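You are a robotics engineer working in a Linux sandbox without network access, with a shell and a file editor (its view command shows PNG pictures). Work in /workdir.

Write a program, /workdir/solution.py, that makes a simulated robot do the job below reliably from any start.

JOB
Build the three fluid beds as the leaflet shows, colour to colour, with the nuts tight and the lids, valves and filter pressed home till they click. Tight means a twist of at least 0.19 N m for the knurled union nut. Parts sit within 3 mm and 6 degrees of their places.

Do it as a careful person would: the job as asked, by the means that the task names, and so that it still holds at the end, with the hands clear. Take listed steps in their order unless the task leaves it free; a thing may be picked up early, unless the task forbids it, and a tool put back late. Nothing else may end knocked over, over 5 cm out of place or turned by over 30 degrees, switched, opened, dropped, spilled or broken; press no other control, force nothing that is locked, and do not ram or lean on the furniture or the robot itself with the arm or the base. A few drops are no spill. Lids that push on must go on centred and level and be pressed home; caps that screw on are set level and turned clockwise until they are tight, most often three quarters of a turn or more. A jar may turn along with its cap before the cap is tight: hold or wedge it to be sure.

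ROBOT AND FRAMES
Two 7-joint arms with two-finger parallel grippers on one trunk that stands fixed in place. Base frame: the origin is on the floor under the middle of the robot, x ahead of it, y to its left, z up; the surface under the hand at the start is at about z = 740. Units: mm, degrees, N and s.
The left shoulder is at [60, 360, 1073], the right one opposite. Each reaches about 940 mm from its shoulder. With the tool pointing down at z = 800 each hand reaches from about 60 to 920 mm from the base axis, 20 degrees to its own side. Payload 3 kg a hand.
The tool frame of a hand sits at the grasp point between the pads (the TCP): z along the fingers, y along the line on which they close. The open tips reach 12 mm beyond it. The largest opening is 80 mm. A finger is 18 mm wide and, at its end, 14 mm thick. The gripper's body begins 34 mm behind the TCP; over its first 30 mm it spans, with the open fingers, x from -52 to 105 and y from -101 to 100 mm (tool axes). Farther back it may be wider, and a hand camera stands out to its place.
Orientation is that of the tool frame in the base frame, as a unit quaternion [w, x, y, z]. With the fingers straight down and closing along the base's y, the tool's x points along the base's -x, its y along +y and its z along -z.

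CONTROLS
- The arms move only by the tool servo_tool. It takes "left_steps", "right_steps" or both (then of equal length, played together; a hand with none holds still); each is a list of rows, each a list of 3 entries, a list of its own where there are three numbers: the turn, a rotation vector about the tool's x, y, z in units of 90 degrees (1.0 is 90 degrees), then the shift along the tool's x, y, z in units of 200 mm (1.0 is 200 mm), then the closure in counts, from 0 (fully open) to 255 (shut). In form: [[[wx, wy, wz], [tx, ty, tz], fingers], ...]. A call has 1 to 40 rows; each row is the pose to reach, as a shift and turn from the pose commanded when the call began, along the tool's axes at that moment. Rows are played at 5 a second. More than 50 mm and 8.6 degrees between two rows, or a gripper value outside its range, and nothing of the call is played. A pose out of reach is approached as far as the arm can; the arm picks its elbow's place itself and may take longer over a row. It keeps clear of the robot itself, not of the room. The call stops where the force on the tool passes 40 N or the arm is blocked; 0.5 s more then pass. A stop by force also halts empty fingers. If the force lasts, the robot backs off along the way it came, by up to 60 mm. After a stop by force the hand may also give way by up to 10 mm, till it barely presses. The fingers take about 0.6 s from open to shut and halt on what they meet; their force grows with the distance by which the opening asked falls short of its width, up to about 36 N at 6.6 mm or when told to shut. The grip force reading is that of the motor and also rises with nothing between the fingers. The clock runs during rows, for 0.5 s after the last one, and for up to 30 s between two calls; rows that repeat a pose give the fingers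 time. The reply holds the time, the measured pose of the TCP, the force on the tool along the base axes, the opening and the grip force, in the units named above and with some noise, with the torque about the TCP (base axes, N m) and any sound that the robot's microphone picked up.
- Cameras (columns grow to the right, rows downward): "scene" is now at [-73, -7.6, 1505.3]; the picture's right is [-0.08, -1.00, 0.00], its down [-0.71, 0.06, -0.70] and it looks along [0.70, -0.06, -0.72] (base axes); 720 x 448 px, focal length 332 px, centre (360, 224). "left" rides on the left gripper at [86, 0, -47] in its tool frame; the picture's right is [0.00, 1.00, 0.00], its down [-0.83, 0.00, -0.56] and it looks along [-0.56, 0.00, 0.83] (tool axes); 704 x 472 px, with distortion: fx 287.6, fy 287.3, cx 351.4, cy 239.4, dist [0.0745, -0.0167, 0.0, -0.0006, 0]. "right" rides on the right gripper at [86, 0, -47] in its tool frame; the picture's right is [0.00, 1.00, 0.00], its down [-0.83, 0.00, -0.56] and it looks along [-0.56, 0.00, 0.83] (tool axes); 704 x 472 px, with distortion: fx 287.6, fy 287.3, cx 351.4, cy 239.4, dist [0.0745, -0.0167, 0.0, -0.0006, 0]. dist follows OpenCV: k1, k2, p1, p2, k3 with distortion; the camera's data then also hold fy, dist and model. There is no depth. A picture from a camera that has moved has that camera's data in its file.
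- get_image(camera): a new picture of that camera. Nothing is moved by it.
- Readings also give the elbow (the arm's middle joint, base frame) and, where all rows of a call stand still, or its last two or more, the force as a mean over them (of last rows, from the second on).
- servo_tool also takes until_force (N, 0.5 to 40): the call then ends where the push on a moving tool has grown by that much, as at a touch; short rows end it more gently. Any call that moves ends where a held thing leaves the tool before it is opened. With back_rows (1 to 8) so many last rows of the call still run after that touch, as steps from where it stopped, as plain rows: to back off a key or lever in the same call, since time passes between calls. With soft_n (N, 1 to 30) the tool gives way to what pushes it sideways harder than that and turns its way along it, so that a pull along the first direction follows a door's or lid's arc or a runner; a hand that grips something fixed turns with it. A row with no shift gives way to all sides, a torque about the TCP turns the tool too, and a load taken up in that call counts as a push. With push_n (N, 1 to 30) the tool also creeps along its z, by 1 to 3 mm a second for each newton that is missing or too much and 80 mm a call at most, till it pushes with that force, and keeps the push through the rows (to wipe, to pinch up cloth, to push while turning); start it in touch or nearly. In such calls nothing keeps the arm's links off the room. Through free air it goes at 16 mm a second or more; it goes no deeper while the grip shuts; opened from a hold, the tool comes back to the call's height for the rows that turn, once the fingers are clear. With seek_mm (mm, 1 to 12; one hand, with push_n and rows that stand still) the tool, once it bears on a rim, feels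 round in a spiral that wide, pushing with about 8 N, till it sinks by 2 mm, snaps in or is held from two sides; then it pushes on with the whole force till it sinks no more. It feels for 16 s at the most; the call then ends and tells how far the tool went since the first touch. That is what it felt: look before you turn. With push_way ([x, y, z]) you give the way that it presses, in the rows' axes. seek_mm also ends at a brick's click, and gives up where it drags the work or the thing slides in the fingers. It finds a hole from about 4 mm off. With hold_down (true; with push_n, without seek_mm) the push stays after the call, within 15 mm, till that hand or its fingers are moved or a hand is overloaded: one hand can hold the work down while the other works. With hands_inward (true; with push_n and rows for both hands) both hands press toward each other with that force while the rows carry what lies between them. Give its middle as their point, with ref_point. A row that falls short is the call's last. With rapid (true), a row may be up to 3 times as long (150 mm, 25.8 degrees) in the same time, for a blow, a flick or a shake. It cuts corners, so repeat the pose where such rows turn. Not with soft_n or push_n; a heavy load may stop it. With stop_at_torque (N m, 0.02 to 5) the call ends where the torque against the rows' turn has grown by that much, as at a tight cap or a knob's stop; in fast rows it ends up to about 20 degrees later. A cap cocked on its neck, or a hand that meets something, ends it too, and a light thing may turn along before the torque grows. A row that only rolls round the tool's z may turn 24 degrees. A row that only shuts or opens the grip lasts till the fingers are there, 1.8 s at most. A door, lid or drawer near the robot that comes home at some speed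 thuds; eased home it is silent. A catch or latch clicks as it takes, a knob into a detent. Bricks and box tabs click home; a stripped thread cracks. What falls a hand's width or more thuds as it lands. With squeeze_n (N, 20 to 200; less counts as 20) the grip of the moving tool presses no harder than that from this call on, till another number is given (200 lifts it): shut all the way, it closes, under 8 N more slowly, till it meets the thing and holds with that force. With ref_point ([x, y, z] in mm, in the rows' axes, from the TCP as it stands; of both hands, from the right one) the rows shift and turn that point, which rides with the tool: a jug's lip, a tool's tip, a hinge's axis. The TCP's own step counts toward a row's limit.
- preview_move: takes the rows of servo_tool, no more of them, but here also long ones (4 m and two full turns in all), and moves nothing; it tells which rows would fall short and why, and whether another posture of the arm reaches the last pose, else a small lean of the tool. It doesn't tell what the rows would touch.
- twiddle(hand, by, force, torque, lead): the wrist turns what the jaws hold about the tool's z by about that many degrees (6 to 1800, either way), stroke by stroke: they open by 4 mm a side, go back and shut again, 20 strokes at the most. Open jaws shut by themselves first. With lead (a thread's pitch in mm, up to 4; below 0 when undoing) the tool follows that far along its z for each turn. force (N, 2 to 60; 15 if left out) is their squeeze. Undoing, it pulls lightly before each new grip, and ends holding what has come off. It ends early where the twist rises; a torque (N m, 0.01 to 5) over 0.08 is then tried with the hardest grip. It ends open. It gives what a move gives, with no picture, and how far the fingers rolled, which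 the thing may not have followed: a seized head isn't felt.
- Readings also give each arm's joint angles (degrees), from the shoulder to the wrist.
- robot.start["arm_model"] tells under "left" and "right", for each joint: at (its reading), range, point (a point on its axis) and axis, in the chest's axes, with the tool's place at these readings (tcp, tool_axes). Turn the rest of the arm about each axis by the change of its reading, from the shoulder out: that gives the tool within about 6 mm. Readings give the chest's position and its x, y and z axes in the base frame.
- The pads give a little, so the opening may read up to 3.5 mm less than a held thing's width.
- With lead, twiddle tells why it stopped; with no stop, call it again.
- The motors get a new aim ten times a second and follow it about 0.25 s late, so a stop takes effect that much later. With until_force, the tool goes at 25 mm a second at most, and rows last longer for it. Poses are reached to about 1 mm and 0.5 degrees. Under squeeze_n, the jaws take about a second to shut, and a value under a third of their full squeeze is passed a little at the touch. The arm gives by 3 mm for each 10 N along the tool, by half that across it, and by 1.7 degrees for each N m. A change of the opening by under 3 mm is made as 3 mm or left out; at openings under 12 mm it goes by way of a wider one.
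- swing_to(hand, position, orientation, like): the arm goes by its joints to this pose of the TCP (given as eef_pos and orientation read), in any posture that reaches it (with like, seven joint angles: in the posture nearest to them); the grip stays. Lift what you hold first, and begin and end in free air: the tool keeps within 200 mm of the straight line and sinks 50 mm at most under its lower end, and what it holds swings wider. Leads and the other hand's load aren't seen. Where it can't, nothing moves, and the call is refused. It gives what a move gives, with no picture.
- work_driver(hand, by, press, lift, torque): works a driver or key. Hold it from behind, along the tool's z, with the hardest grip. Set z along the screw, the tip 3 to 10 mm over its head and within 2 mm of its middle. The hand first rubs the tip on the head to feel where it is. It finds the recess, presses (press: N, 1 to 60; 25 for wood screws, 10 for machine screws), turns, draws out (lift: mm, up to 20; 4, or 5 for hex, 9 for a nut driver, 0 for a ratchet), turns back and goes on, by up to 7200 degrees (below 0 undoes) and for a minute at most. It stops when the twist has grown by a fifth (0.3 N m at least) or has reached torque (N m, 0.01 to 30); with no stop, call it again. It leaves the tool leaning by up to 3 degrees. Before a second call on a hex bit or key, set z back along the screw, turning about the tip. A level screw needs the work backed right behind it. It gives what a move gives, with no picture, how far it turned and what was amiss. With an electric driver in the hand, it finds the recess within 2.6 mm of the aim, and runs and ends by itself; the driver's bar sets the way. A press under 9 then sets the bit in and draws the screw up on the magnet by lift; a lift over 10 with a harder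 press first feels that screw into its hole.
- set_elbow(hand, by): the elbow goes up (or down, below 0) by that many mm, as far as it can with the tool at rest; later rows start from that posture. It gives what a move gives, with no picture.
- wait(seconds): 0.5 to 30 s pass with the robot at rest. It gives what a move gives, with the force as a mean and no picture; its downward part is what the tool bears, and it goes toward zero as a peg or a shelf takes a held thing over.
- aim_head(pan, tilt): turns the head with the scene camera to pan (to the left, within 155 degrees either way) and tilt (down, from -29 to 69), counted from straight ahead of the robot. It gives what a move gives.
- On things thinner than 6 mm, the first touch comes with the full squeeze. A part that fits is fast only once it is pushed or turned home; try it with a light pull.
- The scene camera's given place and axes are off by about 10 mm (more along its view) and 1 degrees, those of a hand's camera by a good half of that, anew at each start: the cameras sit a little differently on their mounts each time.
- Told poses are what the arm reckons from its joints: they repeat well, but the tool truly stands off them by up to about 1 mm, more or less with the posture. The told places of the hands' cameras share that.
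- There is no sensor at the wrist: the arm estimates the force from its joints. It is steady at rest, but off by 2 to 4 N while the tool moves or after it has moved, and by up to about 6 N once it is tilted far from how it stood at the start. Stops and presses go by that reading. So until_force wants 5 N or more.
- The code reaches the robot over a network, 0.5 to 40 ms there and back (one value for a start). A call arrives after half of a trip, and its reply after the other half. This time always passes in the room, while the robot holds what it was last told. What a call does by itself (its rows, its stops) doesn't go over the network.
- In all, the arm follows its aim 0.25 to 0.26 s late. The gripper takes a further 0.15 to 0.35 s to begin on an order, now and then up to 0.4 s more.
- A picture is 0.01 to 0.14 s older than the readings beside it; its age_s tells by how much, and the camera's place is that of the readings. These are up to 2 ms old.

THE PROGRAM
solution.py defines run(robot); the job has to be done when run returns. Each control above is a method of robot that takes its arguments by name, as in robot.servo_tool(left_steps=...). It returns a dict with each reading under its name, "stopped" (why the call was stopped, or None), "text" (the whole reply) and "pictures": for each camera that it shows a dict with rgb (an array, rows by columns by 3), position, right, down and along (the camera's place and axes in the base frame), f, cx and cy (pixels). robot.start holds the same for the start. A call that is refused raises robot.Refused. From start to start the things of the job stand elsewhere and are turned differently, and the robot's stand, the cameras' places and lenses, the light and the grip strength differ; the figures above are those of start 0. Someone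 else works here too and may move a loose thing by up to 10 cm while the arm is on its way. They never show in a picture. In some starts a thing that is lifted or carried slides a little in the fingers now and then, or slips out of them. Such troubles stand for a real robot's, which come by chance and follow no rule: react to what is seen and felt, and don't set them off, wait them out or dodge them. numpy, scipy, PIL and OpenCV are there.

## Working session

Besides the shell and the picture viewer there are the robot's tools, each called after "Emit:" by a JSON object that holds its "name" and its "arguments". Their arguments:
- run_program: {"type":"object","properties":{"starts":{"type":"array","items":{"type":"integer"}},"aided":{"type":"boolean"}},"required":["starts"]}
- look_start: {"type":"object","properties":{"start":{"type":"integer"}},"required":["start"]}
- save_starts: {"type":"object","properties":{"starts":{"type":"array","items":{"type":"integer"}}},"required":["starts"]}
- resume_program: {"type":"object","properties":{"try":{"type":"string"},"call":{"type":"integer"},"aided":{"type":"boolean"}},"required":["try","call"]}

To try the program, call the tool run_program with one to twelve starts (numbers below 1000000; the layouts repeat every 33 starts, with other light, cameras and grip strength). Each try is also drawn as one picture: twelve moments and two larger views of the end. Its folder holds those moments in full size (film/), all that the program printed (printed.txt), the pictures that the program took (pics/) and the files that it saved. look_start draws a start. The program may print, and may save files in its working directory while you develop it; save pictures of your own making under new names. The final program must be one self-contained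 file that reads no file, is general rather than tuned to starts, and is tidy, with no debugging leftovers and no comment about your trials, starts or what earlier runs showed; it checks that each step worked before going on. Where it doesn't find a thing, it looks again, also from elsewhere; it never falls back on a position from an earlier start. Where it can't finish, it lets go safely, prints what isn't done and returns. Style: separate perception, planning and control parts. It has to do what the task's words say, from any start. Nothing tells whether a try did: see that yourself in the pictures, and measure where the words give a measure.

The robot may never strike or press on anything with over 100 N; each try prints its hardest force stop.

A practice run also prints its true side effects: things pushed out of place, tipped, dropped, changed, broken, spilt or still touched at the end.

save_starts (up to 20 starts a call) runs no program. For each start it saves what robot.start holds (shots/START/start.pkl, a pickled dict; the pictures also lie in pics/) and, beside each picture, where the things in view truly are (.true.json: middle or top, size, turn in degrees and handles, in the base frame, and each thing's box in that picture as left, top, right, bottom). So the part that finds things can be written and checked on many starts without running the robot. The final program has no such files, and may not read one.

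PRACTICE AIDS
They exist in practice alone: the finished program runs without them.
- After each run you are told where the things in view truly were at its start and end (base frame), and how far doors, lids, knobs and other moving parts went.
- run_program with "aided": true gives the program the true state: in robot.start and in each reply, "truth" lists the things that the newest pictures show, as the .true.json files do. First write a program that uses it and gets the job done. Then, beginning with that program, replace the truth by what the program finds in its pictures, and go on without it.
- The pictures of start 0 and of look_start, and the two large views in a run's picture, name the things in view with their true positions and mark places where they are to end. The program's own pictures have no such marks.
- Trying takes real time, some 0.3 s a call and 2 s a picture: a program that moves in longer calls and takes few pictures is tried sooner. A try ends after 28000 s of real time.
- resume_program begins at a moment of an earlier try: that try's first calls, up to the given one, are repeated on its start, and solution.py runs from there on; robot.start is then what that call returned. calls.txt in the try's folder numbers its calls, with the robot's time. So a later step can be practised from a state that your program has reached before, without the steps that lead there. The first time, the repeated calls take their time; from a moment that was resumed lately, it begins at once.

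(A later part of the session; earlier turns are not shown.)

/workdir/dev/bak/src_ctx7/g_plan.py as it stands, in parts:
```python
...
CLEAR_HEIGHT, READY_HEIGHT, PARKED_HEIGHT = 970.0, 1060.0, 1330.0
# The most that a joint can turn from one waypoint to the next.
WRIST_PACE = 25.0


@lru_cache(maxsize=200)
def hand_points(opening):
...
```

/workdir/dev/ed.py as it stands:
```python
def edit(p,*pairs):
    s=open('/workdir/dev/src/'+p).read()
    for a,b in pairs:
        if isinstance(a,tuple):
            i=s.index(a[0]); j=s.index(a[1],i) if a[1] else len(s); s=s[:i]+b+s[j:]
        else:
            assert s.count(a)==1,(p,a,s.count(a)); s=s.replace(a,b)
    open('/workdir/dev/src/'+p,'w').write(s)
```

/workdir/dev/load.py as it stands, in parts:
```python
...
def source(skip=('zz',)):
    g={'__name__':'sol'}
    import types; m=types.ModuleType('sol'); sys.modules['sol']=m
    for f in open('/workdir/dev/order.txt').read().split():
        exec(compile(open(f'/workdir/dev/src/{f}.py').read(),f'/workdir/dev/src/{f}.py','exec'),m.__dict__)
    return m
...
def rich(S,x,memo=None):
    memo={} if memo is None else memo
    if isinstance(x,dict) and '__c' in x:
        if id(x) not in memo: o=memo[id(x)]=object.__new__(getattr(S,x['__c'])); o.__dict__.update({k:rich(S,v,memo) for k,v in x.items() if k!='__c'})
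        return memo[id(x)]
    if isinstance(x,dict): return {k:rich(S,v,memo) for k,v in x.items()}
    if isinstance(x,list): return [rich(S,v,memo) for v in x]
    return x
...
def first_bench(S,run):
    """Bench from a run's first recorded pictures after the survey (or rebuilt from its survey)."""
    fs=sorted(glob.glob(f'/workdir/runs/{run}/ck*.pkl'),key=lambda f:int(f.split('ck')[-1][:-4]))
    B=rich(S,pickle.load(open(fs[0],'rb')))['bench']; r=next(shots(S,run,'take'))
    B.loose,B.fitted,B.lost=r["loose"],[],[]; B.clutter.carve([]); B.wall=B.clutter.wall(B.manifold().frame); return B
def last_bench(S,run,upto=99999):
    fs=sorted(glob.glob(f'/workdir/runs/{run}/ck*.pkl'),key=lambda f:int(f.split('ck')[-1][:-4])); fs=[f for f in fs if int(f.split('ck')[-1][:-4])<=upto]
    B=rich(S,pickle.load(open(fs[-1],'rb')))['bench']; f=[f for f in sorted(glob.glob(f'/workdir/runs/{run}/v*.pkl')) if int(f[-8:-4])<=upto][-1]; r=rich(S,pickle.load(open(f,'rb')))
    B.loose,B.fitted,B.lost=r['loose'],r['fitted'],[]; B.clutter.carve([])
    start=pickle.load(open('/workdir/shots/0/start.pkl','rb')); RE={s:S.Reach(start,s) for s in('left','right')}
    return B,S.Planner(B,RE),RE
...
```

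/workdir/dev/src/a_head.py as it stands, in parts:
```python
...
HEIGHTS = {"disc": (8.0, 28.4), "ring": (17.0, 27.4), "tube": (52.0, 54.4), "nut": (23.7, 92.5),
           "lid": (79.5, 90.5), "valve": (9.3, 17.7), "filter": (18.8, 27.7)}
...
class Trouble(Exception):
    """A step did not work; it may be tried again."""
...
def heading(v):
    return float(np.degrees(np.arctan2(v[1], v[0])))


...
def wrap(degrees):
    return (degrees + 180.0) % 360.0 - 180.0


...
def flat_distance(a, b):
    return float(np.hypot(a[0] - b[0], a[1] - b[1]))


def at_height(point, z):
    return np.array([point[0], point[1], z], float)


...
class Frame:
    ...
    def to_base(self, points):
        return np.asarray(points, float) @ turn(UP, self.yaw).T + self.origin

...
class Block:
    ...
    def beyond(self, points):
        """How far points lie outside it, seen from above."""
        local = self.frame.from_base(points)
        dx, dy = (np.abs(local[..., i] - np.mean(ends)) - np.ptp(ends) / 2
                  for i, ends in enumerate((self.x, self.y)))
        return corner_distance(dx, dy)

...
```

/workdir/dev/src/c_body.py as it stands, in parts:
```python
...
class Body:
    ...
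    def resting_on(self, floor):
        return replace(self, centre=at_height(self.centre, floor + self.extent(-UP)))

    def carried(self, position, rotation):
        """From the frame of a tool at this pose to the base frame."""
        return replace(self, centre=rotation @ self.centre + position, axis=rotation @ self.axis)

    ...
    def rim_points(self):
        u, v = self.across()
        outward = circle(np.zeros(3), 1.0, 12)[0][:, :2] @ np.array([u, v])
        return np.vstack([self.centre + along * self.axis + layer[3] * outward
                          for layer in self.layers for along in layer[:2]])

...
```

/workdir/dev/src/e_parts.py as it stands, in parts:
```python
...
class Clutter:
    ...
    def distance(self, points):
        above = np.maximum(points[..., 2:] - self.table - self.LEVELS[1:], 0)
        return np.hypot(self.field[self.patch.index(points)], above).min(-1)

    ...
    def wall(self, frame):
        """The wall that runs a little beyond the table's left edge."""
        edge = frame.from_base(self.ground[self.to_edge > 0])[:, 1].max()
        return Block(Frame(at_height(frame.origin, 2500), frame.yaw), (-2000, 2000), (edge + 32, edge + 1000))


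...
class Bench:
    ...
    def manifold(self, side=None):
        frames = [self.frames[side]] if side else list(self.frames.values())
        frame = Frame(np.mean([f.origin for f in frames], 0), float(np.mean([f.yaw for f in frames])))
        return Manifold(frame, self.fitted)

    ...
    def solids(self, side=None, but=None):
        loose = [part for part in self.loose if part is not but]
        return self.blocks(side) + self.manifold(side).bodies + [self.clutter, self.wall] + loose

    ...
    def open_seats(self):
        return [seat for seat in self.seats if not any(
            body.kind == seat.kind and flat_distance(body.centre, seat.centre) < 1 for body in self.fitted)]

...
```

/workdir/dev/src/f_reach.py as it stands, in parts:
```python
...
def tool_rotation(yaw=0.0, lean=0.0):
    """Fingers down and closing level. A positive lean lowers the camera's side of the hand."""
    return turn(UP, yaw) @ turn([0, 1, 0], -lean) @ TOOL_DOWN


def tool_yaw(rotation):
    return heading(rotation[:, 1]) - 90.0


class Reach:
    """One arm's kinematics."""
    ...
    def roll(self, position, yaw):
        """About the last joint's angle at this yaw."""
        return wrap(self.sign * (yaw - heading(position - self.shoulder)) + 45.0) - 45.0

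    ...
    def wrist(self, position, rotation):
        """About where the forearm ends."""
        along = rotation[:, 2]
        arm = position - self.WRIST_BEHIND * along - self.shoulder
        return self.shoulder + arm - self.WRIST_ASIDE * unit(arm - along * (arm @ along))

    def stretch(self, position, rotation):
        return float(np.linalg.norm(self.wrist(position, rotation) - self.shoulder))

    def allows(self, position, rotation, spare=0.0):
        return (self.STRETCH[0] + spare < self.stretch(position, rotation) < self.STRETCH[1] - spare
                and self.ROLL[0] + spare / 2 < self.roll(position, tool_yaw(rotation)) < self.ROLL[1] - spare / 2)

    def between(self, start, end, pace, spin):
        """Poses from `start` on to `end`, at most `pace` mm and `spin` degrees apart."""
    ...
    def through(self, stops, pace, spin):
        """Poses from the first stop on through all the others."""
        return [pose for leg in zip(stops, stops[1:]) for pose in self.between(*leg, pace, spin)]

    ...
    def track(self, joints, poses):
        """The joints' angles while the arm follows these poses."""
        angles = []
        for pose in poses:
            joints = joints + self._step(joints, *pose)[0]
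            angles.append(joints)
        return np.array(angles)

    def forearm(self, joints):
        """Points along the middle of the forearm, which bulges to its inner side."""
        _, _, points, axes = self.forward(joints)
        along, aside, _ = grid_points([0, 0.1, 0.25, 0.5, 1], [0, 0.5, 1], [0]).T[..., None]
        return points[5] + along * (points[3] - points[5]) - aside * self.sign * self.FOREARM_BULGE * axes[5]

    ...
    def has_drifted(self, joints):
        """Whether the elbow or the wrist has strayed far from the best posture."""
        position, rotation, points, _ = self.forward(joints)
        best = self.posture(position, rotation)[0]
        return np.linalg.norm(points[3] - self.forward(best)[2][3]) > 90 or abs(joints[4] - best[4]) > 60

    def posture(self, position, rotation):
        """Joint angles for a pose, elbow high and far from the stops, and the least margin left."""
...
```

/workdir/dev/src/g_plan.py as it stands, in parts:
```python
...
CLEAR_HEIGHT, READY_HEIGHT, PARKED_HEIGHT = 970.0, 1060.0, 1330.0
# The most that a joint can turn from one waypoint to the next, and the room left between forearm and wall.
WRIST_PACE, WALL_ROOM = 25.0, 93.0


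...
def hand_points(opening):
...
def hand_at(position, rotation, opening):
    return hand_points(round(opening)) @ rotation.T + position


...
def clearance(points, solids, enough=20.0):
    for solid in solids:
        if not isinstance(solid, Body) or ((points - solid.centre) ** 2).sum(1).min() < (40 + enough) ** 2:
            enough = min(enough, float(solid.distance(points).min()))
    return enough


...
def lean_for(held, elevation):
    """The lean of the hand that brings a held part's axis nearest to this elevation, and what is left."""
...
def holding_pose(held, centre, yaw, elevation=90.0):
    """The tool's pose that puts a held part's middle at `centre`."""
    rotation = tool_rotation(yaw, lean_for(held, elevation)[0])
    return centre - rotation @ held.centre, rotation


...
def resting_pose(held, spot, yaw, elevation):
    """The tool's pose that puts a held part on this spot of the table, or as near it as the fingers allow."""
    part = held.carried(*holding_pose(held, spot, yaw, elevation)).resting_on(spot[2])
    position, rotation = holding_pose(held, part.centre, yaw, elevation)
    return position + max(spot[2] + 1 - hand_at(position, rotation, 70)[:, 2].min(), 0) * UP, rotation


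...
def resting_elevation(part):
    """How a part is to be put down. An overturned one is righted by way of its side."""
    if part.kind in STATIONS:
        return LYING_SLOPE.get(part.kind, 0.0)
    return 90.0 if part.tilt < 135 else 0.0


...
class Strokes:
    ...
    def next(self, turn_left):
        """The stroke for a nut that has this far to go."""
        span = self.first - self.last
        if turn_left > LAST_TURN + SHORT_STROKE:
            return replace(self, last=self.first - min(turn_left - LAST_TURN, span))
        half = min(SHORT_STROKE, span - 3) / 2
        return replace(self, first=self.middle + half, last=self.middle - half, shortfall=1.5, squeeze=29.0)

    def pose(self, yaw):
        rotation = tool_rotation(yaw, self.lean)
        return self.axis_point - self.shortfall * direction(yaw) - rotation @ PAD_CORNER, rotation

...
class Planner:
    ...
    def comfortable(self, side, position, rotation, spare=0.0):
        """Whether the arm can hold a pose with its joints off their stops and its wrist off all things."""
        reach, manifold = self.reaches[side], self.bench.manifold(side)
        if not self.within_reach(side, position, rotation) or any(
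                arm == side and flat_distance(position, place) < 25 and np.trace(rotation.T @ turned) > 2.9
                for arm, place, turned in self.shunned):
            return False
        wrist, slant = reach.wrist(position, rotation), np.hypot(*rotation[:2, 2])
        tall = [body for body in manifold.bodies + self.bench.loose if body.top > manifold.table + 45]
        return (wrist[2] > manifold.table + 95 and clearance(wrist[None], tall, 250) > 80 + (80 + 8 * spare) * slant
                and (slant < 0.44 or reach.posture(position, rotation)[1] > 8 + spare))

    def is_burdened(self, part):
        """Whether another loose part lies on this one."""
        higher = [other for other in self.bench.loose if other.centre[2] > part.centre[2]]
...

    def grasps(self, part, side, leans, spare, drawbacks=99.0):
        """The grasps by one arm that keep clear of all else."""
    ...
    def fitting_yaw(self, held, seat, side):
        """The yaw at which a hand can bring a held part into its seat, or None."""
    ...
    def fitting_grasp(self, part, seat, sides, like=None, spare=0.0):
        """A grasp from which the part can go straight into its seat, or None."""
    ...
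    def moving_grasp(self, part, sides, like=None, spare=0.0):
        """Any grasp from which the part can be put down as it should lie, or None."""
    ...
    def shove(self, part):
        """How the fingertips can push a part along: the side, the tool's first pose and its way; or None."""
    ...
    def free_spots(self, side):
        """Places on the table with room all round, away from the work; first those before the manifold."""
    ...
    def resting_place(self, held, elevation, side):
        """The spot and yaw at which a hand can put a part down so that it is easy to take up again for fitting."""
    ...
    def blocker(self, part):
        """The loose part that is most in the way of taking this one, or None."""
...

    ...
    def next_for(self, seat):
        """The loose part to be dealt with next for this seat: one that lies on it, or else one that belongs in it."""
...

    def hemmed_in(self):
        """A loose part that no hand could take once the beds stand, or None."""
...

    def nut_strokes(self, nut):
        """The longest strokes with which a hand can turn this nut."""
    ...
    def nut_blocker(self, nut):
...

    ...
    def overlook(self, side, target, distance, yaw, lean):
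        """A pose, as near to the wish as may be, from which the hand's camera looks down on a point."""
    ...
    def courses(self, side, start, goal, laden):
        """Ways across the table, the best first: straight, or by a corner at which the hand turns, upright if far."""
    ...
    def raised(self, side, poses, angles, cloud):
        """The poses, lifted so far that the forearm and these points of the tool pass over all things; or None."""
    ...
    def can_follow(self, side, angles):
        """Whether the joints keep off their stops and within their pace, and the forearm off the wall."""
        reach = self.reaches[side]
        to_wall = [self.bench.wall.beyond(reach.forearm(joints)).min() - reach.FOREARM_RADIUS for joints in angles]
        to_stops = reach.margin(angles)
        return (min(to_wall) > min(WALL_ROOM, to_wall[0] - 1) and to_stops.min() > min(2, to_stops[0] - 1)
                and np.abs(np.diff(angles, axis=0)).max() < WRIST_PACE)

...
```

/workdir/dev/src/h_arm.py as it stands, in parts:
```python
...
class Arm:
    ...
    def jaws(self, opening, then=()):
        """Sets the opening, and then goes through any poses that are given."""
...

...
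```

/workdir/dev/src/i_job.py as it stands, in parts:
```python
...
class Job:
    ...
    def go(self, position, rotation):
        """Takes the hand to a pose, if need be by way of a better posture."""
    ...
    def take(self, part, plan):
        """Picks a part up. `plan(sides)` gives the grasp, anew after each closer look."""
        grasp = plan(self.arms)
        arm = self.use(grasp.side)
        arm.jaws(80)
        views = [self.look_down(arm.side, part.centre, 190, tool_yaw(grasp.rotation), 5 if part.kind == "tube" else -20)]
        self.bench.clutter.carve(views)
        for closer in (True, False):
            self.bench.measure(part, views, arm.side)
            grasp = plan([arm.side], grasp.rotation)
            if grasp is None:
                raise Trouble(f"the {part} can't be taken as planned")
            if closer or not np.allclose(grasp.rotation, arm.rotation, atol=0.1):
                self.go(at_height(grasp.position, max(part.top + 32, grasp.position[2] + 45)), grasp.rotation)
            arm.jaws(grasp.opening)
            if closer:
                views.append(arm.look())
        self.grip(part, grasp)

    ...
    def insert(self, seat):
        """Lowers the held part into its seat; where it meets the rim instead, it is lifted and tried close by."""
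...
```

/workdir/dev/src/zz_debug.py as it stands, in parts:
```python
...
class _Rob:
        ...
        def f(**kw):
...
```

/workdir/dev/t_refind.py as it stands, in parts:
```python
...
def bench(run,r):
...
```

```bash
cd /workdir/dev; cat > t_plan.py <<'EOF'
from load import *
S=source()
start=pickle.load(open('../shots/0/start.pkl','rb')); RE={s:S.Reach(start,s) for s in('left','right')}
def lean(R): return round(np.degrees(np.arcsin(-R[2,0])))
ST={}
def back(s):
    p=ST[s][1][0] if s in ST else np.array([400,390*RE[s].sign,1330.])
    free=np.clip(S.at_height(p,max(p[2],970)),[460,-380,0],[600,380,1060]); ST[s]=(RE[s].posture(free,S.TOOL_DOWN)[0],(free,S.TOOL_DOWN))
def use(s):
    for o in list(ST):
        if o!=s: del ST[o]
    if s not in ST or RE[s].has_drifted(ST[s][0]): back(s)
def straight(s,*poses):
    q,a=ST[s]; ST[s]=(RE[s].track(q,RE[s].through([a,*poses],10,3)+[poses[-1]]*2)[-1],poses[-1])
def route(P,s,goal,opening,held,log):
    for k in range(2):
        t=time.time(); r=P.route(s,*ST[s],goal,opening,held)
        if r: straight(s,*r); return r
        log.append(f'NOWAY({s[0]} {ST[s][1][0]} l{lean(ST[s][1][1])}->{goal[0]} l{lean(goal[1])} {held} {time.time()-t:.0f}s)'); back(s)
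    raise S.Trouble('no way')
def reach(P,part,g,log):
    use(g.side); o=P.overlook(g.side,part.centre,190,S.tool_yaw(g.rotation),-20)
    route(P,g.side,o,80,None,log)
    route(P,g.side,(S.at_height(g.position,max(part.top+32,g.position[2]+45)),g.rotation),80,None,log)
    straight(g.side,(g.position,g.rotation),(g.position+[0,0,30],g.rotation))
def aside(P,B,part,log,depth=0):
    g=None if P.is_burdened(part) else P.moving_grasp(part,RE)
    if g is None:
        b=P.blocker(part)
        if b is None or depth>2: raise S.Trouble(f'cannot take {part} {part.centre}')
        log.append('blk'); aside(P,B,b,log,depth+1); return
    reach(P,part,g,log)
    B.loose.remove(part); e=S.resting_elevation(part); spot,yaw=P.resting_place(g.held,e,g.side); p,R=S.resting_pose(g.held,spot,yaw,e)
    route(P,g.side,(p+[0,0,22],R),g.width,g.held,log)
    q=g.held.carried(p,R).resting_on(spot[2]); B.loose.append(q); log.append(f'[{part.kind} {part.centre[0]:.0f},{part.centre[1]:.0f} {g.side[0]} l{lean(g.rotation)} w{g.width:.0f}]')
    straight(g.side,(S.at_height(p,max(q.top+22,p[2]+15)),R))
def plan_all(B,log):
    P=S.Planner(B,RE); ST.clear()
    for seat in B.open_seats():
        if seat.kind=='tube' and not any(f.kind=='tube' for f in B.fitted):
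            while (h:=P.hemmed_in()): log.append('hem'); aside(P,B,h,log)
        if seat.kind=='lid' and not any(f.kind=='lid' for f in B.fitted):
            for nut in [f for f in B.fitted if f.kind=='nut']:
                while (st:=P.nut_strokes(nut)).first-st.last<8: log.append('nb'); aside(P,B,P.nut_blocker(nut),log)
                log.append(f'N{st.side[0]}{st.lean}:{st.first-st.last:.0f}'); use(st.side)
                p,R=st.pose(st.middle); hi=S.at_height(p,S.CLEAR_HEIGHT); route(P,st.side,(hi,S.tool_rotation(st.middle,25)),68,None,log); ST[st.side]=(RE[st.side].posture(hi,R)[0],(hi,R))
        for k in range(6):
            part=P.next_for(seat)
            g=part.name==seat.name and not P.is_burdened(part) and P.fitting_grasp(part,seat,RE)
            if g: break
            aside(P,B,part,log)
        reach(P,part,g,log); B.loose.remove(part); y=P.fitting_yaw(g.held,seat,g.side)
        p,R=S.holding_pose(g.held,B.frames[g.side].to_base(S.at_height(seat.centre,S.HEIGHTS[seat.kind][1]+16)),y)
        r=route(P,g.side,(p,R),g.width,g.held,log)
        B.fitted.append(seat); log.append(f'{seat.kind[0]}{g.side[0]}'+str(len(r))+(f'(y{g.position[1]:.0f})' if RE[g.side].sign*g.position[1]<-150 else ''))
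        use(g.side); route(P,g.side,P.overlook(g.side,B.frames[g.side].to_base(seat.centre),150,-25*RE[g.side].sign,0 if seat.kind in('disc','ring') else 18),g.width+10,None,log)
if __name__=='__main__':
  for run in sys.argv[1:]:
    B=first_bench(S,run); log=[]; t0=time.time()
    try: plan_all(B,log)
    except S.Trouble as e: log.append('!!! '+str(e))
    print(run,round(time.time()-t0),' '.join(log),flush=True)
EOF
(timeout 550 python t_plan.py 028_start0 028_start1 028_start9 > /tmp/a.txt 2>&1 &) ; timeout 550 python t_plan.py 028_start10 028_start11 028_start12; sleep 5; cat /tmp/a.txt
```

```text
028_start10 36 dl18 dl19 dl20 rl18 rl8 rr20 tr22 tr28 [tube 936,-318 r l42 w40] tr11 nr24 nr19 nr18 Nr38:40 Nl50:11 Nl50:38 ll7 [lid 692,-17 r l20 w47] lr12 ll26 [valve 898,238 l l-47 w17] vl24 vl18 [valve 715,-92 r l0 w36] vr18 [filter 727,-426 r l0 w26] fr14
028_start11 19 dl13 dl20 dl22 rl11 [ring 857,204 l l20 w7] rl13 blk blk blk !!! cannot take valve [519.77 100.87 749.99]
028_start12 42 dl17 dl22 dl26 rl14 rl17 rl20 hem [filter 824,82 l l20 w55] tr25 [tube 871,-229 r l20 w40] tr25 tr14 nr22 nr23 nr22 Nr38:34 Nr50:11 Nr38:32 ll16 ll14 lr6 [valve 528,240 l l0 w14] vl13 [valve 683,-100 r l0 w36] vr18 [valve 742,-213 r l0 w17] vr18 fl42
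028_start0 16 [disc 771,404 l l-15 w45] dl8 dl13 dl15 rl11 rl17 blk [valve 536,58 l l10 w17] rl18 hem !!! cannot take orange lid [853.7   58.58 746.05]
028_start1 47 dl12 dl20 dl20 rl18 rl25 rl27 hem [lid 924,194 l l-47 w47] hem [filter 725,-38 r l0 w55] tr34 tr24 tl21 nr19 nr19 nr14 Nr50:38 Nl50:11 Nl50:38 ll6 ll20 ll23 [valve 720,166 l l0 w36] vl18 [valve 688,-149 r l-15 w17] vr23 [valve 657,-206 r l0 w36] vr35 fr14
028_start9 18 [disc 677,464 l l-15 w45] dl22 dl12 dl15 rl16 rl9 rl18 hem [filter 750,-46 r l0 w55] hem !!! cannot take valve [840.7   26.42 750.49]
```

```bash
cd /workdir/dev; cat > t_why.py <<'EOF'
from t_plan import *
from collections import Counter
def why(P,part):
    print(part,part.centre,'tilt',part.tilt,'head',S.heading(part.axis),'frame',P.bench.frames['left'].origin)
    e=S.resting_elevation(part)
    for side in RE:
        for l in sorted(set(S.AWKWARD_LEANS)|{-7,-22,-38}):
            G=P.grasps(part,side,[l],0); m=P.bench.manifold(side)
            tall=[b for b in m.bodies+P.bench.loose if b.top>m.table+45]
            if G: print(side,l,[(round(S.wrap(S.tool_yaw(g.rotation))),round(S.lean_for(g.held,e)[1]),int(P.comfortable(side,g.position,g.rotation)),round(S.clearance(RE[side].wrist(g.position,g.rotation)[None],tall,250)),round(RE[side].posture(g.position,g.rotation)[1]),round(S.clearance(RE[side].forearm(RE[side].posture(g.position,g.rotation)[0]),P.bench.solids(side),250))) for g in G[:12]])
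if __name__=='__main__':
  for a in sys.argv[1:]:
    run,xy=a.split(':'); B=first_bench(S,run); P=S.Planner(B,RE); xy=eval(xy)
    why(P,min(B.loose,key=lambda p:S.flat_distance(p.centre,xy)))
EOF
timeout 500 python t_why.py 028_start0:854,59 028_start9:841,26 028_start11:520,101; sed -n '/^class Bench/,$p' src/e_parts.py
```

```text
orange lid [853.7   58.58 746.05] tilt 1.6363965202500377 head 135.0366824140945 frame [676.31 -15.07 767.41]
left -47 [(150, 0, 0, 59, 22, 48), (150, 0, 0, 59, 22, 48), (165, 0, 0, 57, 24, 38), (165, 0, 0, 57, 24, 38), (-180, 0, 0, 65, 22, 39), (-180, 0, 0, 65, 22, 39), (-165, 0, 0, 81, 22, 49), (-165, 0, 0, 81, 22, 49), (-150, 0, 0, 96, 18, 66), (-150, 0, 0, 96, 18, 66)]
left -38 [(150, 0, 0, 84, 24, 76), (150, 0, 0, 84, 24, 76), (165, 0, 0, 80, 26, 64), (165, 0, 0, 80, 26, 64), (-180, 0, 0, 86, 25, 61), (-180, 0, 0, 86, 25, 61), (-165, 0, 0, 99, 23, 69), (-165, 0, 0, 99, 23, 69)]
left 30 [(0, 0, 0, 108, 24, 90), (0, 0, 0, 108, 24, 90), (15, 0, 0, 117, 21, 92), (15, 0, 0, 117, 21, 92), (-45, 0, 0, 117, 24, 117), (-45, 0, 0, 117, 24, 117), (-30, 0, 0, 106, 25, 106), (-30, 0, 0, 106, 25, 106), (-15, 0, 0, 103, 26, 97), (-15, 0, 0, 103, 26, 97)]
valve [840.7   26.42 750.49] tilt 89.062065519013 head -144.14320832182185 frame [676.58  33.45 767.91]
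left -38 [(-174, 0, 0, 98, 26, 74), (-174, 0, 0, 98, 26, 74), (-174, 0, 0, 96, 24, 68), (-174, 0, 0, 96, 24, 68), (-174, 0, 0, 97, 24, 69), (-174, 0, 0, 97, 24, 69), (-174, 0, 0, 95, 24, 66), (-174, 0, 0, 95, 24, 66), (-174, 0, 0, 97, 24, 68), (-174, 0, 0, 97, 24, 68), (-159, 0, 0, 108, 21, 75), (-159, 0, 0, 108, 21, 75)]
left -30 [(-174, 0, 0, 116, 25, 94), (-174, 0, 0, 116, 25, 94), (-174, 0, 0, 113, 23, 90), (-174, 0, 0, 113, 23, 90), (-174, 0, 0, 115, 23, 92), (-174, 0, 0, 115, 23, 92), (-174, 0, 0, 113, 22, 89), (-174, 0, 0, 113, 22, 89), (-174, 0, 0, 115, 23, 91), (-174, 0, 0, 115, 23, 91)]
left -22 [(-174, 0, 1, 134, 21, 118), (-174, 0, 1, 134, 21, 118)]
right -38 [(-144, 0, 0, 78, 15, 76), (-144, 0, 0, 79, 15, 78), (-174, 0, 0, 87, 22, 76), (-174, 0, 0, 87, 22, 76), (-174, 0, 0, 85, 17, 67), (-174, 0, 0, 85, 17, 67), (-174, 0, 0, 87, 18, 69), (-174, 0, 0, 87, 18, 69), (-159, 0, 0, 76, 18, 72), (-159, 0, 0, 76, 18, 72), (-159, 0, 0, 78, 19, 74), (-159, 0, 0, 78, 19, 74)]
right -30 [(-174, 0, 0, 108, 20, 92), (-174, 0, 0, 108, 20, 92)]
valve [519.77 100.87 749.99] tilt 95.26747164208824 head 137.827607000675 frame [676.28  35.31 767.89]
class Bench:
    """What is known of the table. Each arm has its own frame for the manifold, since each errs in its own way."""

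    EXTENT = np.array([[-380.0, -660.0, 0.0], [400.0, 580.0, 0.0]])

    def __init__(self, frames, seats, views):
        self.frames, self.seats = frames, seats
        self.fitted, self.loose, self.lost = [], [], []
        manifold = self.manifold()
        self.low, self.high = manifold.frame.origin + self.EXTENT
        self.rack = find_rack(views, manifold)
        self.clutter = Clutter(views, self.low, self.high, manifold.table, self.blocks())
        self.wall = self.clutter.wall(manifold.frame)
        self.search(views)

    def manifold(self, side=None):
        frames = [self.frames[side]] if side else list(self.frames.values())
        frame = Frame(np.mean([f.origin for f in frames], 0), float(np.mean([f.yaw for f in frames])))
        return Manifold(frame, self.fitted)

    def blocks(self, side=None):
        return [self.manifold(side).plate] + ([self.rack] if self.rack else [])

    def solids(self, side=None, but=None):
        loose = [part for part in self.loose if part is not but]
        return self.blocks(side) + self.manifold(side).bodies + [self.clutter, self.wall] + loose

    def floor_at(self, points, side=None):
        floor = np.full(np.shape(points)[:-1], self.manifold(side).table)
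        for block in self.blocks(side):
            floor = np.where(block.beyond(points) < 0, block.frame.origin[2], floor)
        return floor

    def open_seats(self):
        return [seat for seat in self.seats if not any(
            body.kind == seat.kind and flat_distance(body.centre, seat.centre) < 1 for body in self.fitted)]

    def missing(self):
        return Counter(seat.name for seat in self.seats) - Counter(body.name for body in self.fitted + self.loose)

    def lose(self, part):
        """Gives up what was believed about a part, but for the place at which to look for it."""
        self.loose = [other for other in self.loose if other is not part]
        self.lost.append(part)

    def unfit(self, body):
        """Counts a part as lost that was taken to be in its seat."""
        self.fitted.remove(body)
        self.lose(replace(body, centre=self.manifold().frame.to_base(body.centre)))

    def search(self, views, side=None, propped=False):
        """Gives up the parts that are no longer in their places, and looks for all that are missing."""
        for part in self.loose:
            if self.is_gone(part, views[-1], self.manifold(side)):
                self.lose(part)
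        if self.missing():
            self.loose = Finder(self, views, side, self.loose).find(self.missing(), propped)
            self.clutter.carve([], self.loose)

    def is_gone(self, part, view, manifold):
        if np.linalg.norm(part.centre - view.place) > 380 or not view.sees(part.centre):
            return False
        screens = [manifold] + [other for other in self.loose if other is not part]
        match, share = colour_match(view, part, screens, grid_points([-2, 0, 2], [-2, 0, 2], [0]))
        return share > 0.6 and match.max() < 0.12

    def measure(self, part, views, side):
        """Brings a part's pose up to date from close views; raises Trouble if it isn't there."""
        self.search(views[-1:], side)
        if part in self.loose:
            finder = Finder(self, views, side, [other for other in self.loose if other is not part])
            screens, shifts = finder.screens(part.centre), grid_points(range(-10, 11), range(-10, 11), [0])
            moved = replace(part, centre=part.centre + shifts[mean_match(views, part, screens, shifts).argmax()])
            guesses = part, moved, at_rest(moved, views[-1].place, finder.floor_at(moved.centre))
            better, merit = max((refine(views, guess, screens) for guess in guesses), key=merit_of)
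            if merit < 0.72 and len(views) > 1:
                other = finder.examine(part.kind, part.colour, part.centre + key_offset(part.kind) * part.axis, True)
                better, merit = other if merit_of(other) > max(merit, FAIR_MERIT) + 0.08 else (better, merit)
            if merit > 0.36:
                better = settled(better, views[-1].place, finder.floor_at(better.centre))
                part.centre, part.axis = better.centre, better.axis
                return
            self.lose(part)
        raise Trouble(f"the {part} is no longer where it was")
```

View /workdir/start0/pics/000_scene.png

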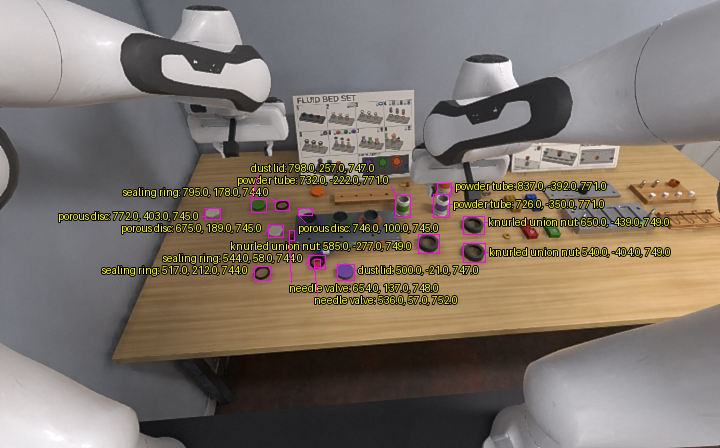

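```bash
cd /workdir/dev; python - <<'EOF'
from ed import edit
edit('g_plan.py',('''        return (wrist[2] > manifold.table + 95 and clearance(wrist[None], tall, 250) > 80 + (80 + 8 * spare) * slant
                and (slant < 0.44 or reach.posture(position, rotation)[1] > 8 + spare))
''','''        room = min(clearance(wrist[None], tall, 250), wrist[2] - manifold.table - 10) - WRIST_ROOM
        if room < 0 or (slant < 0.44 and room > reach.FOREARM_BULGE * slant + 3 * spare):
            return room > 0
        joints, margin = reach.posture(position, rotation)
        return margin > 8 + spare and clearance(reach.forearm(joints), tall, 250) > WRIST_ROOM + 3 * spare
'''),('''# The most that a joint can turn from one waypoint to the next, and the room left between forearm and wall.
WRIST_PACE, WALL_ROOM = 25.0, 93.0
''','''# The most that a joint can turn from one waypoint to the next.
WRIST_PACE = 25.0
# How far the middle of the forearm stays from things on the table, and from the wall.
WRIST_ROOM, WALL_ROOM = 85.0, 158.0
'''),('''self.bench.wall.beyond(reach.forearm(joints)).min() - reach.FOREARM_RADIUS for joints''','''self.bench.wall.beyond(reach.forearm(joints)).min() for joints'''))
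import re
s=open('t_plan.py').read()
s=s.replace("if b is None or depth>2: raise S.Trouble(f'cannot take {part} {part.centre}')","if b is None or depth>2:\n            log.append(f'!!CANNOT {part} {part.centre} shove={P.shove(part) is not None}'); part.centre=S.at_height(P.free_spots('left')[0],part.centre[2]); return")
open('t_plan.py','w').write(s)
EOF
(timeout 570 python t_plan.py 028_start0 028_start1 028_start9 026_start2 026_start3 > /tmp/a.txt 2>&1 &) ; timeout 570 python t_plan.py 028_start10 028_start11 028_start12 026_start4 026_start5 026_start8 027_start13; sleep 5; cat /tmp/a.txt
```

```text
028_start10 38 dl18 dl19 dl20 rl18 rl8 rr20 tr22 tr28 [tube 936,-318 r l42 w40] tr11 nr24 nr19 nr18 Nr38:40 Nl50:11 Nl50:38 ll7 [lid 692,-17 r l20 w47] lr12 ll26 NOWAY(l [845.37 253.44 863.63] l-20->[883.96 242.18 801.48] l-47 None 4s) NOWAY(l [600.   253.44 970.  ] l0->[883.96 242.18 801.48] l-47 None 12s) !!! no way
028_start11 63 dl13 dl20 dl22 rl11 [ring 857,204 l l20 w7] rl13 blk blk blk !!CANNOT valve [519.77 100.87 749.99] shove=False rl19 tr34 tr26 tr22 nr13 nr18 nr13 Nl38:32 Nl50:11 Nr38:32 [lid 818,103 l l10 w47] ll11 [lid 940,285 l l-47 w47] ll11 ll29 vr24(y205) [valve 779,170 l l0 w36] vl18 [valve 728,76 l l0 w36] vl25 [filter 849,-215 r l20 w26] fr15
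028_start12 43 dl17 dl22 dl26 rl14 rl17 rl20 hem [filter 824,82 l l20 w55] tr25 [tube 871,-229 r l20 w40] tr25 tr14 nr22 nr23 nr22 Nr38:34 Nr50:11 Nr38:32 ll16 ll14 lr6 [valve 528,240 l l0 w14] vl14 [valve 683,-100 r l0 w36] vl14 [valve 742,-213 r l0 w17] vr18 fl38
026_start4 33 [disc 873,453 l l20 w45] dl7 dl17 dl23 rl18 rl24 rl9 [tube 826,-117 r l20 w40] tr15 tr28 tr13 nr17 nr21 nr21 Nr50:38 Nr50:11 Nr38:32 ll6 [lid 895,324 l l30 w47] ll18 ll20 [valve 698,376 l l0 w17] vl15 [valve 768,-143 r l30 w17] vr18 vr26 [filter 760,-327 r l0 w26] fr15
026_start5 31 [disc 543,400 l l-15 w45] dl11 dl20 dl23 rl20 rl17 rl22 tr26 tr17 [tube 895,-428 r l20 w40] tr24 NOWAY(r [396.09 -98.4  864.13] l-20->[ 368.66 -145.85  807.47] l0 None 3s) NOWAY(r [460.  -98.4 970. ] l0->[ 368.66 -145.85  807.47] l0 None 5s) !!! no way
026_start8 35 [disc 743,435 l l-15 w45] dl10 dl13 dl20 rl25 rl22 rl24 tr10 tr27 [tube 408,-365 r l-15 w40] tr11 nl23(y-198) nr17 nr14 Nr50:38 Nl50:11 Nl50:40 ll9 ll23 ll15 [valve 720,204 l l0 w17] vl14 [valve 690,18 l l0 w14] vl14 [valve 592,-249 r l0 w17] vr14 [filter 794,-146 r l10 w55] fr20
027_start13 30 dl17 dl23 dl26 rl24 rl24 rl27 tr29 tr29 tr17 nr17 nr18 nr16 Nr38:40 Nl50:11 Nl50:40 ll8 ll11 ll18 [valve 543,348 l l0 w17] vl14 vl14 vr46 [filter 830,-235 r l20 w26] fr20
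028_start0 60 [disc 771,404 l l-15 w45] dl8 dl13 dl15 rl11 rl17 blk [valve 536,58 l l10 w17] rl18 hem [lid 854,59 l l30 w47] hem [valve 653,137 l l0 w36] tr25 tr17 tr16 nr24 nr27 nr16 Nl38:32 Nr50:11 Nr38:32 lr11 ll21 ll26 vl14 vl18 [valve 868,-255 r l20 w36] vr14 [filter 577,32 r l0 w55] fr15
028_start1 46 dl12 dl20 dl20 rl18 rl25 rl27 hem [lid 924,194 l l-47 w47] hem [filter 725,-38 r l0 w55] tr34 tr24 tl21 nr19 nr19 nr14 Nr50:38 Nl50:11 Nl50:38 ll6 ll20 ll23 [valve 720,166 l l0 w36] vl14 [valve 688,-149 r l-15 w17] vr23 [valve 657,-206 r l0 w36] vr23 fr14
028_start9 51 [disc 677,464 l l-15 w45] dl22 dl12 dl15 rl16 rl9 rl18 hem [filter 750,-46 r l0 w55] hem [valve 841,26 l l-30 w14] tr27 [tube 904,-305 r l30 w40] tr25 tr12 nl11 nr33 nr17 Nl38:32 Nl50:11 Nr38:32 [lid 922,289 l l30 w47] ll13 ll20 ll27 [valve 719,258 l l0 w17] vl13 vl14 [valve 781,-212 r l0 w17] vr14 fr16
026_start2 38 dl17 dl18 dl21 rl17 rr30(y308) rl25 tr32 [tube 877,-245 r l20 w40] tr24 tr11 nr25 nr26 nr17 Nr50:38 Nr50:11 Nr38:33 ll9 [lid 815,250 l l10 w47] ll12 ll31 [valve 742,269 l l0 w17] vl13 [valve 732,-188 r l0 w17] vr14 [valve 856,-317 r l10 w17] vr14 [filter 490,-212 r l0 w26] fr15
026_start3 36 dl13 dl19 dl17 rl21 rl13 rr10 tr29 tr13 tr8 nr24 nr22 nr17 Nr50:38 Nl50:11 Nl50:38 ll8 ll8 [lid 809,396 l l10 w47] ll27 [valve 681,27 l l0 w36] vl14 [valve 703,-41 r l0 w36] vr14 [valve 869,-337 r l20 w17] vr14 [filter 598,-411 r l0 w26] fr15
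```

```bash
cd /workdir/dev; cat > t_route.py <<'EOF'
import t_plan
from t_plan import *
def why(P,side,joints,start,goal,opening,held,n=6):
    reach=P.reaches[side]; cloud=np.vstack([S.hand_points(round(opening))]+([held.rim_points()] if held else [])); C={}
    print('q',joints.round(),'yaw',S.tool_yaw(start[1]),S.tool_yaw(goal[1]),'best',reach.posture(*goal),'stretch',reach.stretch(*goal))
    for i,stops in enumerate(P.courses(side,start,goal,held is not None)):
        poses=stops[:1]+reach.through(stops,12 if held else 17,3.9); t=''
        if not all(reach.allows(*p,-40) for p in poses): r='allows'
        else:
            A=reach.track(joints,reach.between(start,poses[0],40,8)+poses)[-len(poses):]; m=reach.margin(A)
            if m.min()<=-15: r='margin'; t=(A[m.argmin()].round(),m.argmin(),len(m))
            elif not (poses:=P.raised(side,poses,A,cloud)): r='raised'; t=(A[-1].round(),S.clearance(reach.forearm(A[-1]),P.bench.solids(side),200))
            else:
                w=poses[:-1:2]+[poses[-1],goal]; A=reach.track(joints,[start]+reach.through([start]+w,40,8)); m=reach.margin(A); d=np.abs(np.diff(A,axis=0)).max()
                r='stops' if m.min()<=min(2,m[0]-1) else 'pace' if d>=S.WRIST_PACE else 'ok' if P.can_follow(side,A) else 'wall'
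                t=(A[m.argmin()].round(),m.argmin(),len(m),'pace %.0f'%d,A[-1].round())
        C[r]=C.get(r,0)+1
        if t and C[r]<=3: print(i,stops[1][0],r,*t)
    print(C)
if __name__=='__main__':
    print(RE['left'].low,RE['left'].high)
    for run in sys.argv[1:]:
        if ':' in run:
            run,n=run.split(':'); B,P,_=last_bench(S,run,int(n)); d=rich(S,pickle.load(open(f'../runs/{run}/noway{n}.pkl','rb'))); B.loose,B.fitted=d['loose'],d['fitted']; why(P,*d['args']); continue
        r0=S.Planner.route
        def r1(P,*a):
            r=r0(P,*a)
            if r is None: why(P,*a)
            return r
        S.Planner.route=r1
        try: plan_all(first_bench(S,run),[])
        except S.Trouble: pass
        S.Planner.route=r0
EOF
timeout 500 python t_route.py 028_start10 026_start5
```

```text
[-164.  -99. -164.    6. -164.  -33. -209.] [164.  99. 164. 174. 164. 179. 119.]
q [ -16.   55.   30.   79.  -34.   34. -172.] yaw -196.26371062857464 -196.26371062857464 best (array([  -4.83,   67.07,   12.4 ,   74.46,  -32.97,   -6.87, -166.61]), np.float64(26.133134687926425)) stretch 650.9931780039439
0 [883.96 242.18 801.48] raised [  -6.   68.   14.   73.  -43.   -6. -158.] 155.4563323564441
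1 [845.37 242.18 832.56] raised [  -7.   68.   13.   72.  -45.   -6. -156.] 158.8484000481528
2 [890.37 242.18 832.56] raised [  -6.   68.   13.   73.  -42.   -6. -159.] 154.37148296331793
10 [935.37 287.18 832.56] margin [  18.  117.   44.  -24.  -21.   37. -205.] 18 19
12 [935.37 197.18 832.56] margin [  17.  118.   37.  -24.  -16.   37. -203.] 19 20
19 [935.37 332.18 832.56] margin [  18.  117.   42.  -24.  -20.   37. -204.] 22 23
{'raised': 55, 'margin': 7, 'allows': 28}
q [ 11.   8.  -0. 125.   0.  48.  11.] yaw 0.0 -196.26371062857464 best (array([  -4.83,   67.07,   12.4 ,   74.46,  -32.97,   -6.87, -166.61]), np.float64(26.133134687926425)) stretch 650.9931780039439
0 [883.96 242.18 801.48] raised [ -11.   70.   19.   68.  -67.   -2. -140.] 164.34107152477299
1 [735.   242.18 885.74] raised [  -9.   69.   15.   71.  -55.   -4. -148.] 168.43855853567445
2 [780.   242.18 885.74] raised [  -8.   68.   15.   71.  -52.   -5. -150.] 165.45030420647333
16 [870.   242.18 885.74] margin [  11.  119.   11.  -35.    1.   50. -195.] 82 89
33 [870.   332.18 885.74] margin [   8.  119.   20.  -37.    1.   53. -206.] 83 92
36 [870.   152.18 885.74] margin [  15.   98.    4.  -16.   -4.   96. -175.] 68 92
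{'raised': 63, 'margin': 11, 'allows': 16}
q [ 27.  10.  13. 138. -11.  52. -11.] yaw 59.99999999999997 59.99999999999997 best (array([ 34.39,   8.5 ,   0.29, 159.68,  -0.23,  11.81, -25.09]), np.float64(14.318291368958825)) stretch 293.5339768051617
0 [ 368.66 -145.85  807.47] raised [ 22.   8.  11. 160.  -8.  12. -19.] 200
1 [ 368.66 -145.85  835.8 ] raised [ 23.   9.  10. 160.  -7.  12. -20.] 200
2 [ 368.66 -100.85  835.8 ] raised [ 22.   9.  11. 160.  -8.  12. -20.] 200
{'raised': 66, 'allows': 24}
q [ 33.  -4.   1. 139.   0.  44.  33.] yaw 0.0 59.99999999999997 best (array([ 34.39,   8.5 ,   0.29, 159.68,  -0.23,  11.81, -25.09]), np.float64(14.318291368958825)) stretch 293.5339768051617
0 [ 368.66 -145.85  807.47] raised [ 33.   8.   2. 160.  -1.  12. -24.] 200
1 [ 413.66 -100.85  888.74] raised [ 33.   8.   2. 160.  -1.  12. -24.] 200
2 [ 413.66 -145.85  888.74] raised [ 36.   8.  -1. 160.   1.  12. -26.] 200
{'raised': 68, 'allows': 22}
```

```bash
cd /workdir/dev; cat > /tmp/t1.py <<'EOF'
import sys; sys.path.insert(0,'/workdir/dev')
from t_plan import *
B=first_bench(S,'028_start10'); P=S.Planner(B,RE)
p=np.array([883.96,242.18,801.48]); R=S.tool_rotation(-196.26,-47)
for dz in (-45,-20,0,10,30,60,100):
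    pts=S.hand_at(p+[0,0,dz],R,80)
    print(dz,[(type(s).__name__,round(float(s.distance(pts).min()))) for s in B.solids('left') if s.distance(pts).min()<12],RE['left'].stretch(p+[0,0,dz],R),RE['left'].roll(p,-196.26), pts[B.clutter.distance(pts).argmin()])
EOF
timeout 100 python /tmp/t1.py; sed -n '/^class Clutter/,/^class Finder/p' src/e_parts.py | head -110
```

```text
-45 [('Clutter', 0)] 665.613377291312 -188.11549007897074 [873.99 198.56 741.71]
-20 [('Clutter', 0)] 657.1551783364213 -188.11549007897074 [873.99 198.56 766.71]
0 [('Clutter', 0)] 650.9919086535256 -188.11549007897074 [873.99 198.56 786.71]
10 [('Clutter', 0)] 648.1170146850714 -188.11549007897074 [873.99 198.56 796.71]
30 [('Clutter', 0)] 642.7904351301969 -188.11549007897074 [877.27 187.88 823.3 ]
60 [('Clutter', 0)] 635.885739467859 -188.11549007897074 [880.21 187.02 856.59]
100 [('Clutter', 0)] 628.7728208980133 -188.11549007897074 [880.21 187.02 896.59]
class Clutter:
    """All else on the table, such as the leaflet: the space through which no view sees bare wood."""

    CELL, LEVELS = 4.0, np.arange(0.0, 290.0, 12.0)

    def __init__(self, views, low, high, table, known):
        self.patch, self.table = Map(low, high, self.CELL), table
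        self.ground = self.patch.points + table * UP
        free = self._empty(views, self.ground).astype(np.uint8)
        top = cv2.fillConvexPoly(np.zeros_like(free), cv2.convexHull(cv2.findNonZero(free)), 1)
        self.to_edge = distance_transform_edt(np.pad(top, 1))[1:-1, 1:-1] * self.CELL
        unknown = np.min([solid.distance(self.ground) for solid in known], 0) > 8
        self.heights = ((free == 0) & unknown & (self.to_edge > 40)) * self.LEVELS[-1]
        self.carve(views)

    @staticmethod
    def _empty(views, points):
        for view in views:
            if "bare" not in view.cache:
                wood = cv2.erode((likeness(view, "wood") > 0.4) * view.clear, np.ones((7, 7)))
                view.cache["bare"] = cv2.dilate(wood, np.ones((5, 5))) > 0
        return np.any([view.lookup(view.cache["bare"], view.project(points)) & (points[..., 2] < view.place[2] - 40)
                       for view in views], 0)

    def carve(self, views, parts=()):
        """Takes away what these views show to be empty, and what has turned out to be these parts."""
        for part in parts:
            self.heights[part.distance(self.ground) < 8] = 0
        self.heights *= binary_opening(self.heights > 0, np.ones((2, 2)))
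        for height in self.LEVELS[:-1]:
            taller = self.heights > height
            self.heights[taller] = np.where(self._empty(views, self.ground[taller] + height * UP),
                                            height, self.heights[taller])
        cells = [cv2.distanceTransform((self.heights < height).astype(np.uint8), cv2.DIST_L2, 5)
                 for height in self.LEVELS[1:]]
        self.field = np.clip(np.stack(cells, -1) - 1, 0, 100) * self.CELL

    def distance(self, points):
        above = np.maximum(points[..., 2:] - self.table - self.LEVELS[1:], 0)
        return np.hypot(self.field[self.patch.index(points)], above).min(-1)

    def surrounds(self, place):
        """Whether a place lies on something large, as the leaflet's pictures of the parts do."""
        return np.mean(self.heights[self.patch.index(circle(place, 45, 24)[0])] > 0) > 0.6

    def wall(self, frame):
        """The wall that runs a little beyond the table's left edge."""
        edge = frame.from_base(self.ground[self.to_edge > 0])[:, 1].max()
        return Block(Frame(at_height(frame.origin, 2500), frame.yaw), (-2000, 2000), (edge + 32, edge + 1000))


class Finder:
```

```bash
cd /workdir/dev; python - <<'EOF'
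from ed import edit
edit('f_reach.py',('''    def allows(self, position, rotation, spare=0.0):
        return (self.STRETCH[0] + spare < self.stretch(position, rotation) < self.STRETCH[1] - spare
                and self.ROLL[0] + spare / 2 < self.roll(position, tool_yaw(rotation)) < self.ROLL[1] - spare / 2)
''','''    def allows(self, position, rotation, spare=0.0):
        """Whether a pose is in easy reach. Beyond that, the arm has more leeway in folding than in stretching."""
        return (self.STRETCH[0] + min(spare, 6 * spare) < self.stretch(position, rotation) < self.STRETCH[1] - spare
                and self.ROLL[0] + spare / 2 < self.roll(position, tool_yaw(rotation)) < self.ROLL[1] - spare / 2)
'''))
edit('i_job.py',('''            if closer or not np.allclose(grasp.rotation, arm.rotation, atol=0.1):
                self.go(at_height(grasp.position, max(part.top + 32, grasp.position[2] + 45)), grasp.rotation)
            arm.jaws(grasp.opening)
''','''            arm.jaws(grasp.opening)
            if closer or not np.allclose(grasp.rotation, arm.rotation, atol=0.1):
                self.go(at_height(grasp.position, max(part.top + 32, grasp.position[2] + 45)), grasp.rotation)
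'''))
s=open('t_plan.py').read()
s=s.replace("g.rotation),80,None,log)\n    straight","g.rotation),g.opening,None,log)\n    straight")
open('t_plan.py','w').write(s)
EOF
(timeout 570 python t_plan.py 028_start10 026_start5 > /tmp/a.txt 2>&1 &) ; cat t_slid.py t_meas.py; timeout 500 python t_slid.py '026_*' | tail -30; cat /tmp/a.txt
```

```text
from load import *
S=source(); n=0; out={}
for pat in sys.argv[1:]:
  for r in shots(S,pat,'line_up'):
    v=r['view']; p,R,w=r['tool']; h=r['held']
    s,slid=S.find_held(v,h,(p,R)); n+=1
    sight=S.unit(h.centre-S.CAMERA_PLACE); d=s.centre-h.centre; c=np.linalg.norm((d-(d@sight)*sight)[::2])
    out.setdefault(h.kind,[]).append(c if s is not h else -1)
    if slid or s is h: print(r['file'],h,'slid',slid,'none',s is h,d,'%.1f'%S.angle_between(s.axis,h.axis))
for k,v in out.items(): print(k,len(v),np.sort(v)[-6:])
# t_meas.py RUNPAT : replays the second close measure of each take; prints those off by >2 mm or changed in tilt
from t_refind import *
prev=None; n=0
for r in shots(S,sys.argv[1],'take'):
    b=r['subject']; v=r['view']; second=prev and r['n']-prev['n']<6 and prev['subject'].kind==b.kind; views=[prev['view'],v] if second else [v]; prev=None if second else r
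    if not second or (len(sys.argv)>2 and b.kind not in sys.argv[2:]): continue
    B=bench(r['file'].split('/')[0],r); B.search=lambda *a:None; n+=1
    t=true_of(r,b); t0=time.time(); old=b.tilt; log.clear()
    try: B.measure(b,views,r['side'])
    except S.Trouble as e: print(r['file'],e,t and t['centre']-b.centre); continue
    if t and 2<np.abs(b.centre-t['centre']).max()<30 or abs(b.tilt-old)>8: print(r['file'],b,t and b.centre-t['centre'],round(old),round(b.tilt),t and t['tilt'],log,'%.1fs'%(time.time()-t0))
print(n,'measured')
disc 21 [0.43 0.43 0.52 0.52 0.53 0.54]
ring 20 [0.64 0.67 0.72 0.73 0.84 1.67]
tube 14 [0.23 0.25 0.31 0.32 0.35 0.44]
nut 12 [0.17 0.2  0.28 0.28 0.32 0.34]
lid 12 [0.32 0.37 0.43 0.47 0.56 0.71]
valve 12 [1.17 1.18 1.18 1.23 1.42 1.89]
filter 4 [0.29 0.65 1.03 1.56]
```

```bash
cd /workdir/dev; cat /tmp/a.txt; (timeout 550 python t_meas.py '028_start1*' > /tmp/b.txt 2>&1 &); timeout 550 python t_meas.py '028_start[09]' | tail -20; sleep 20; tail -20 /tmp/b.txt
```

```text
028_start10 39 dl18 dl19 dl20 rl18 rl8 rr20 tr22 tr28 [tube 936,-318 r l42 w40] tr11 nr24 nr19 nr18 Nr38:40 Nl50:11 Nl50:38 ll7 [lid 692,-17 r l20 w47] lr12 ll26 NOWAY(l [883.96 242.18 786.48] l-47->[554.16  80.93 816.77] l38 valve 10s) vl9 vl29 [valve 715,-92 r l0 w36] vr18 [filter 727,-426 r l0 w26] fr15
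026_start5 37 [disc 543,400 l l-15 w45] dl11 dl20 dl23 rl20 rl17 rl22 tr26 tr17 [tube 895,-428 r l20 w40] tr24 nr24 nr14 nr21 Nr38:32 Nl50:11 Nl50:38 ll5 ll25 ll16 vl23 [valve 452,-84 r l0 w17] vr14 [valve 849,-284 r l10 w36] vr15 [filter 717,-56 r l0 w55] fr15
028_start9/v0092.pkl disc [-0.5  -1.77 -0.09] 12 0 0 [] 0.1s
028_start9/v0431.pkl nut [ 0.55 -0.2   2.43] 0 0 0 [] 0.1s
028_start9/v0453.pkl nut [ 0.25 -0.23  2.43] 0 0 0 [] 0.1s
028_start9/v1213.pkl green lid [ 0.26 -1.27  0.41] 13 0 0 [] 0.1s
44 measured
```

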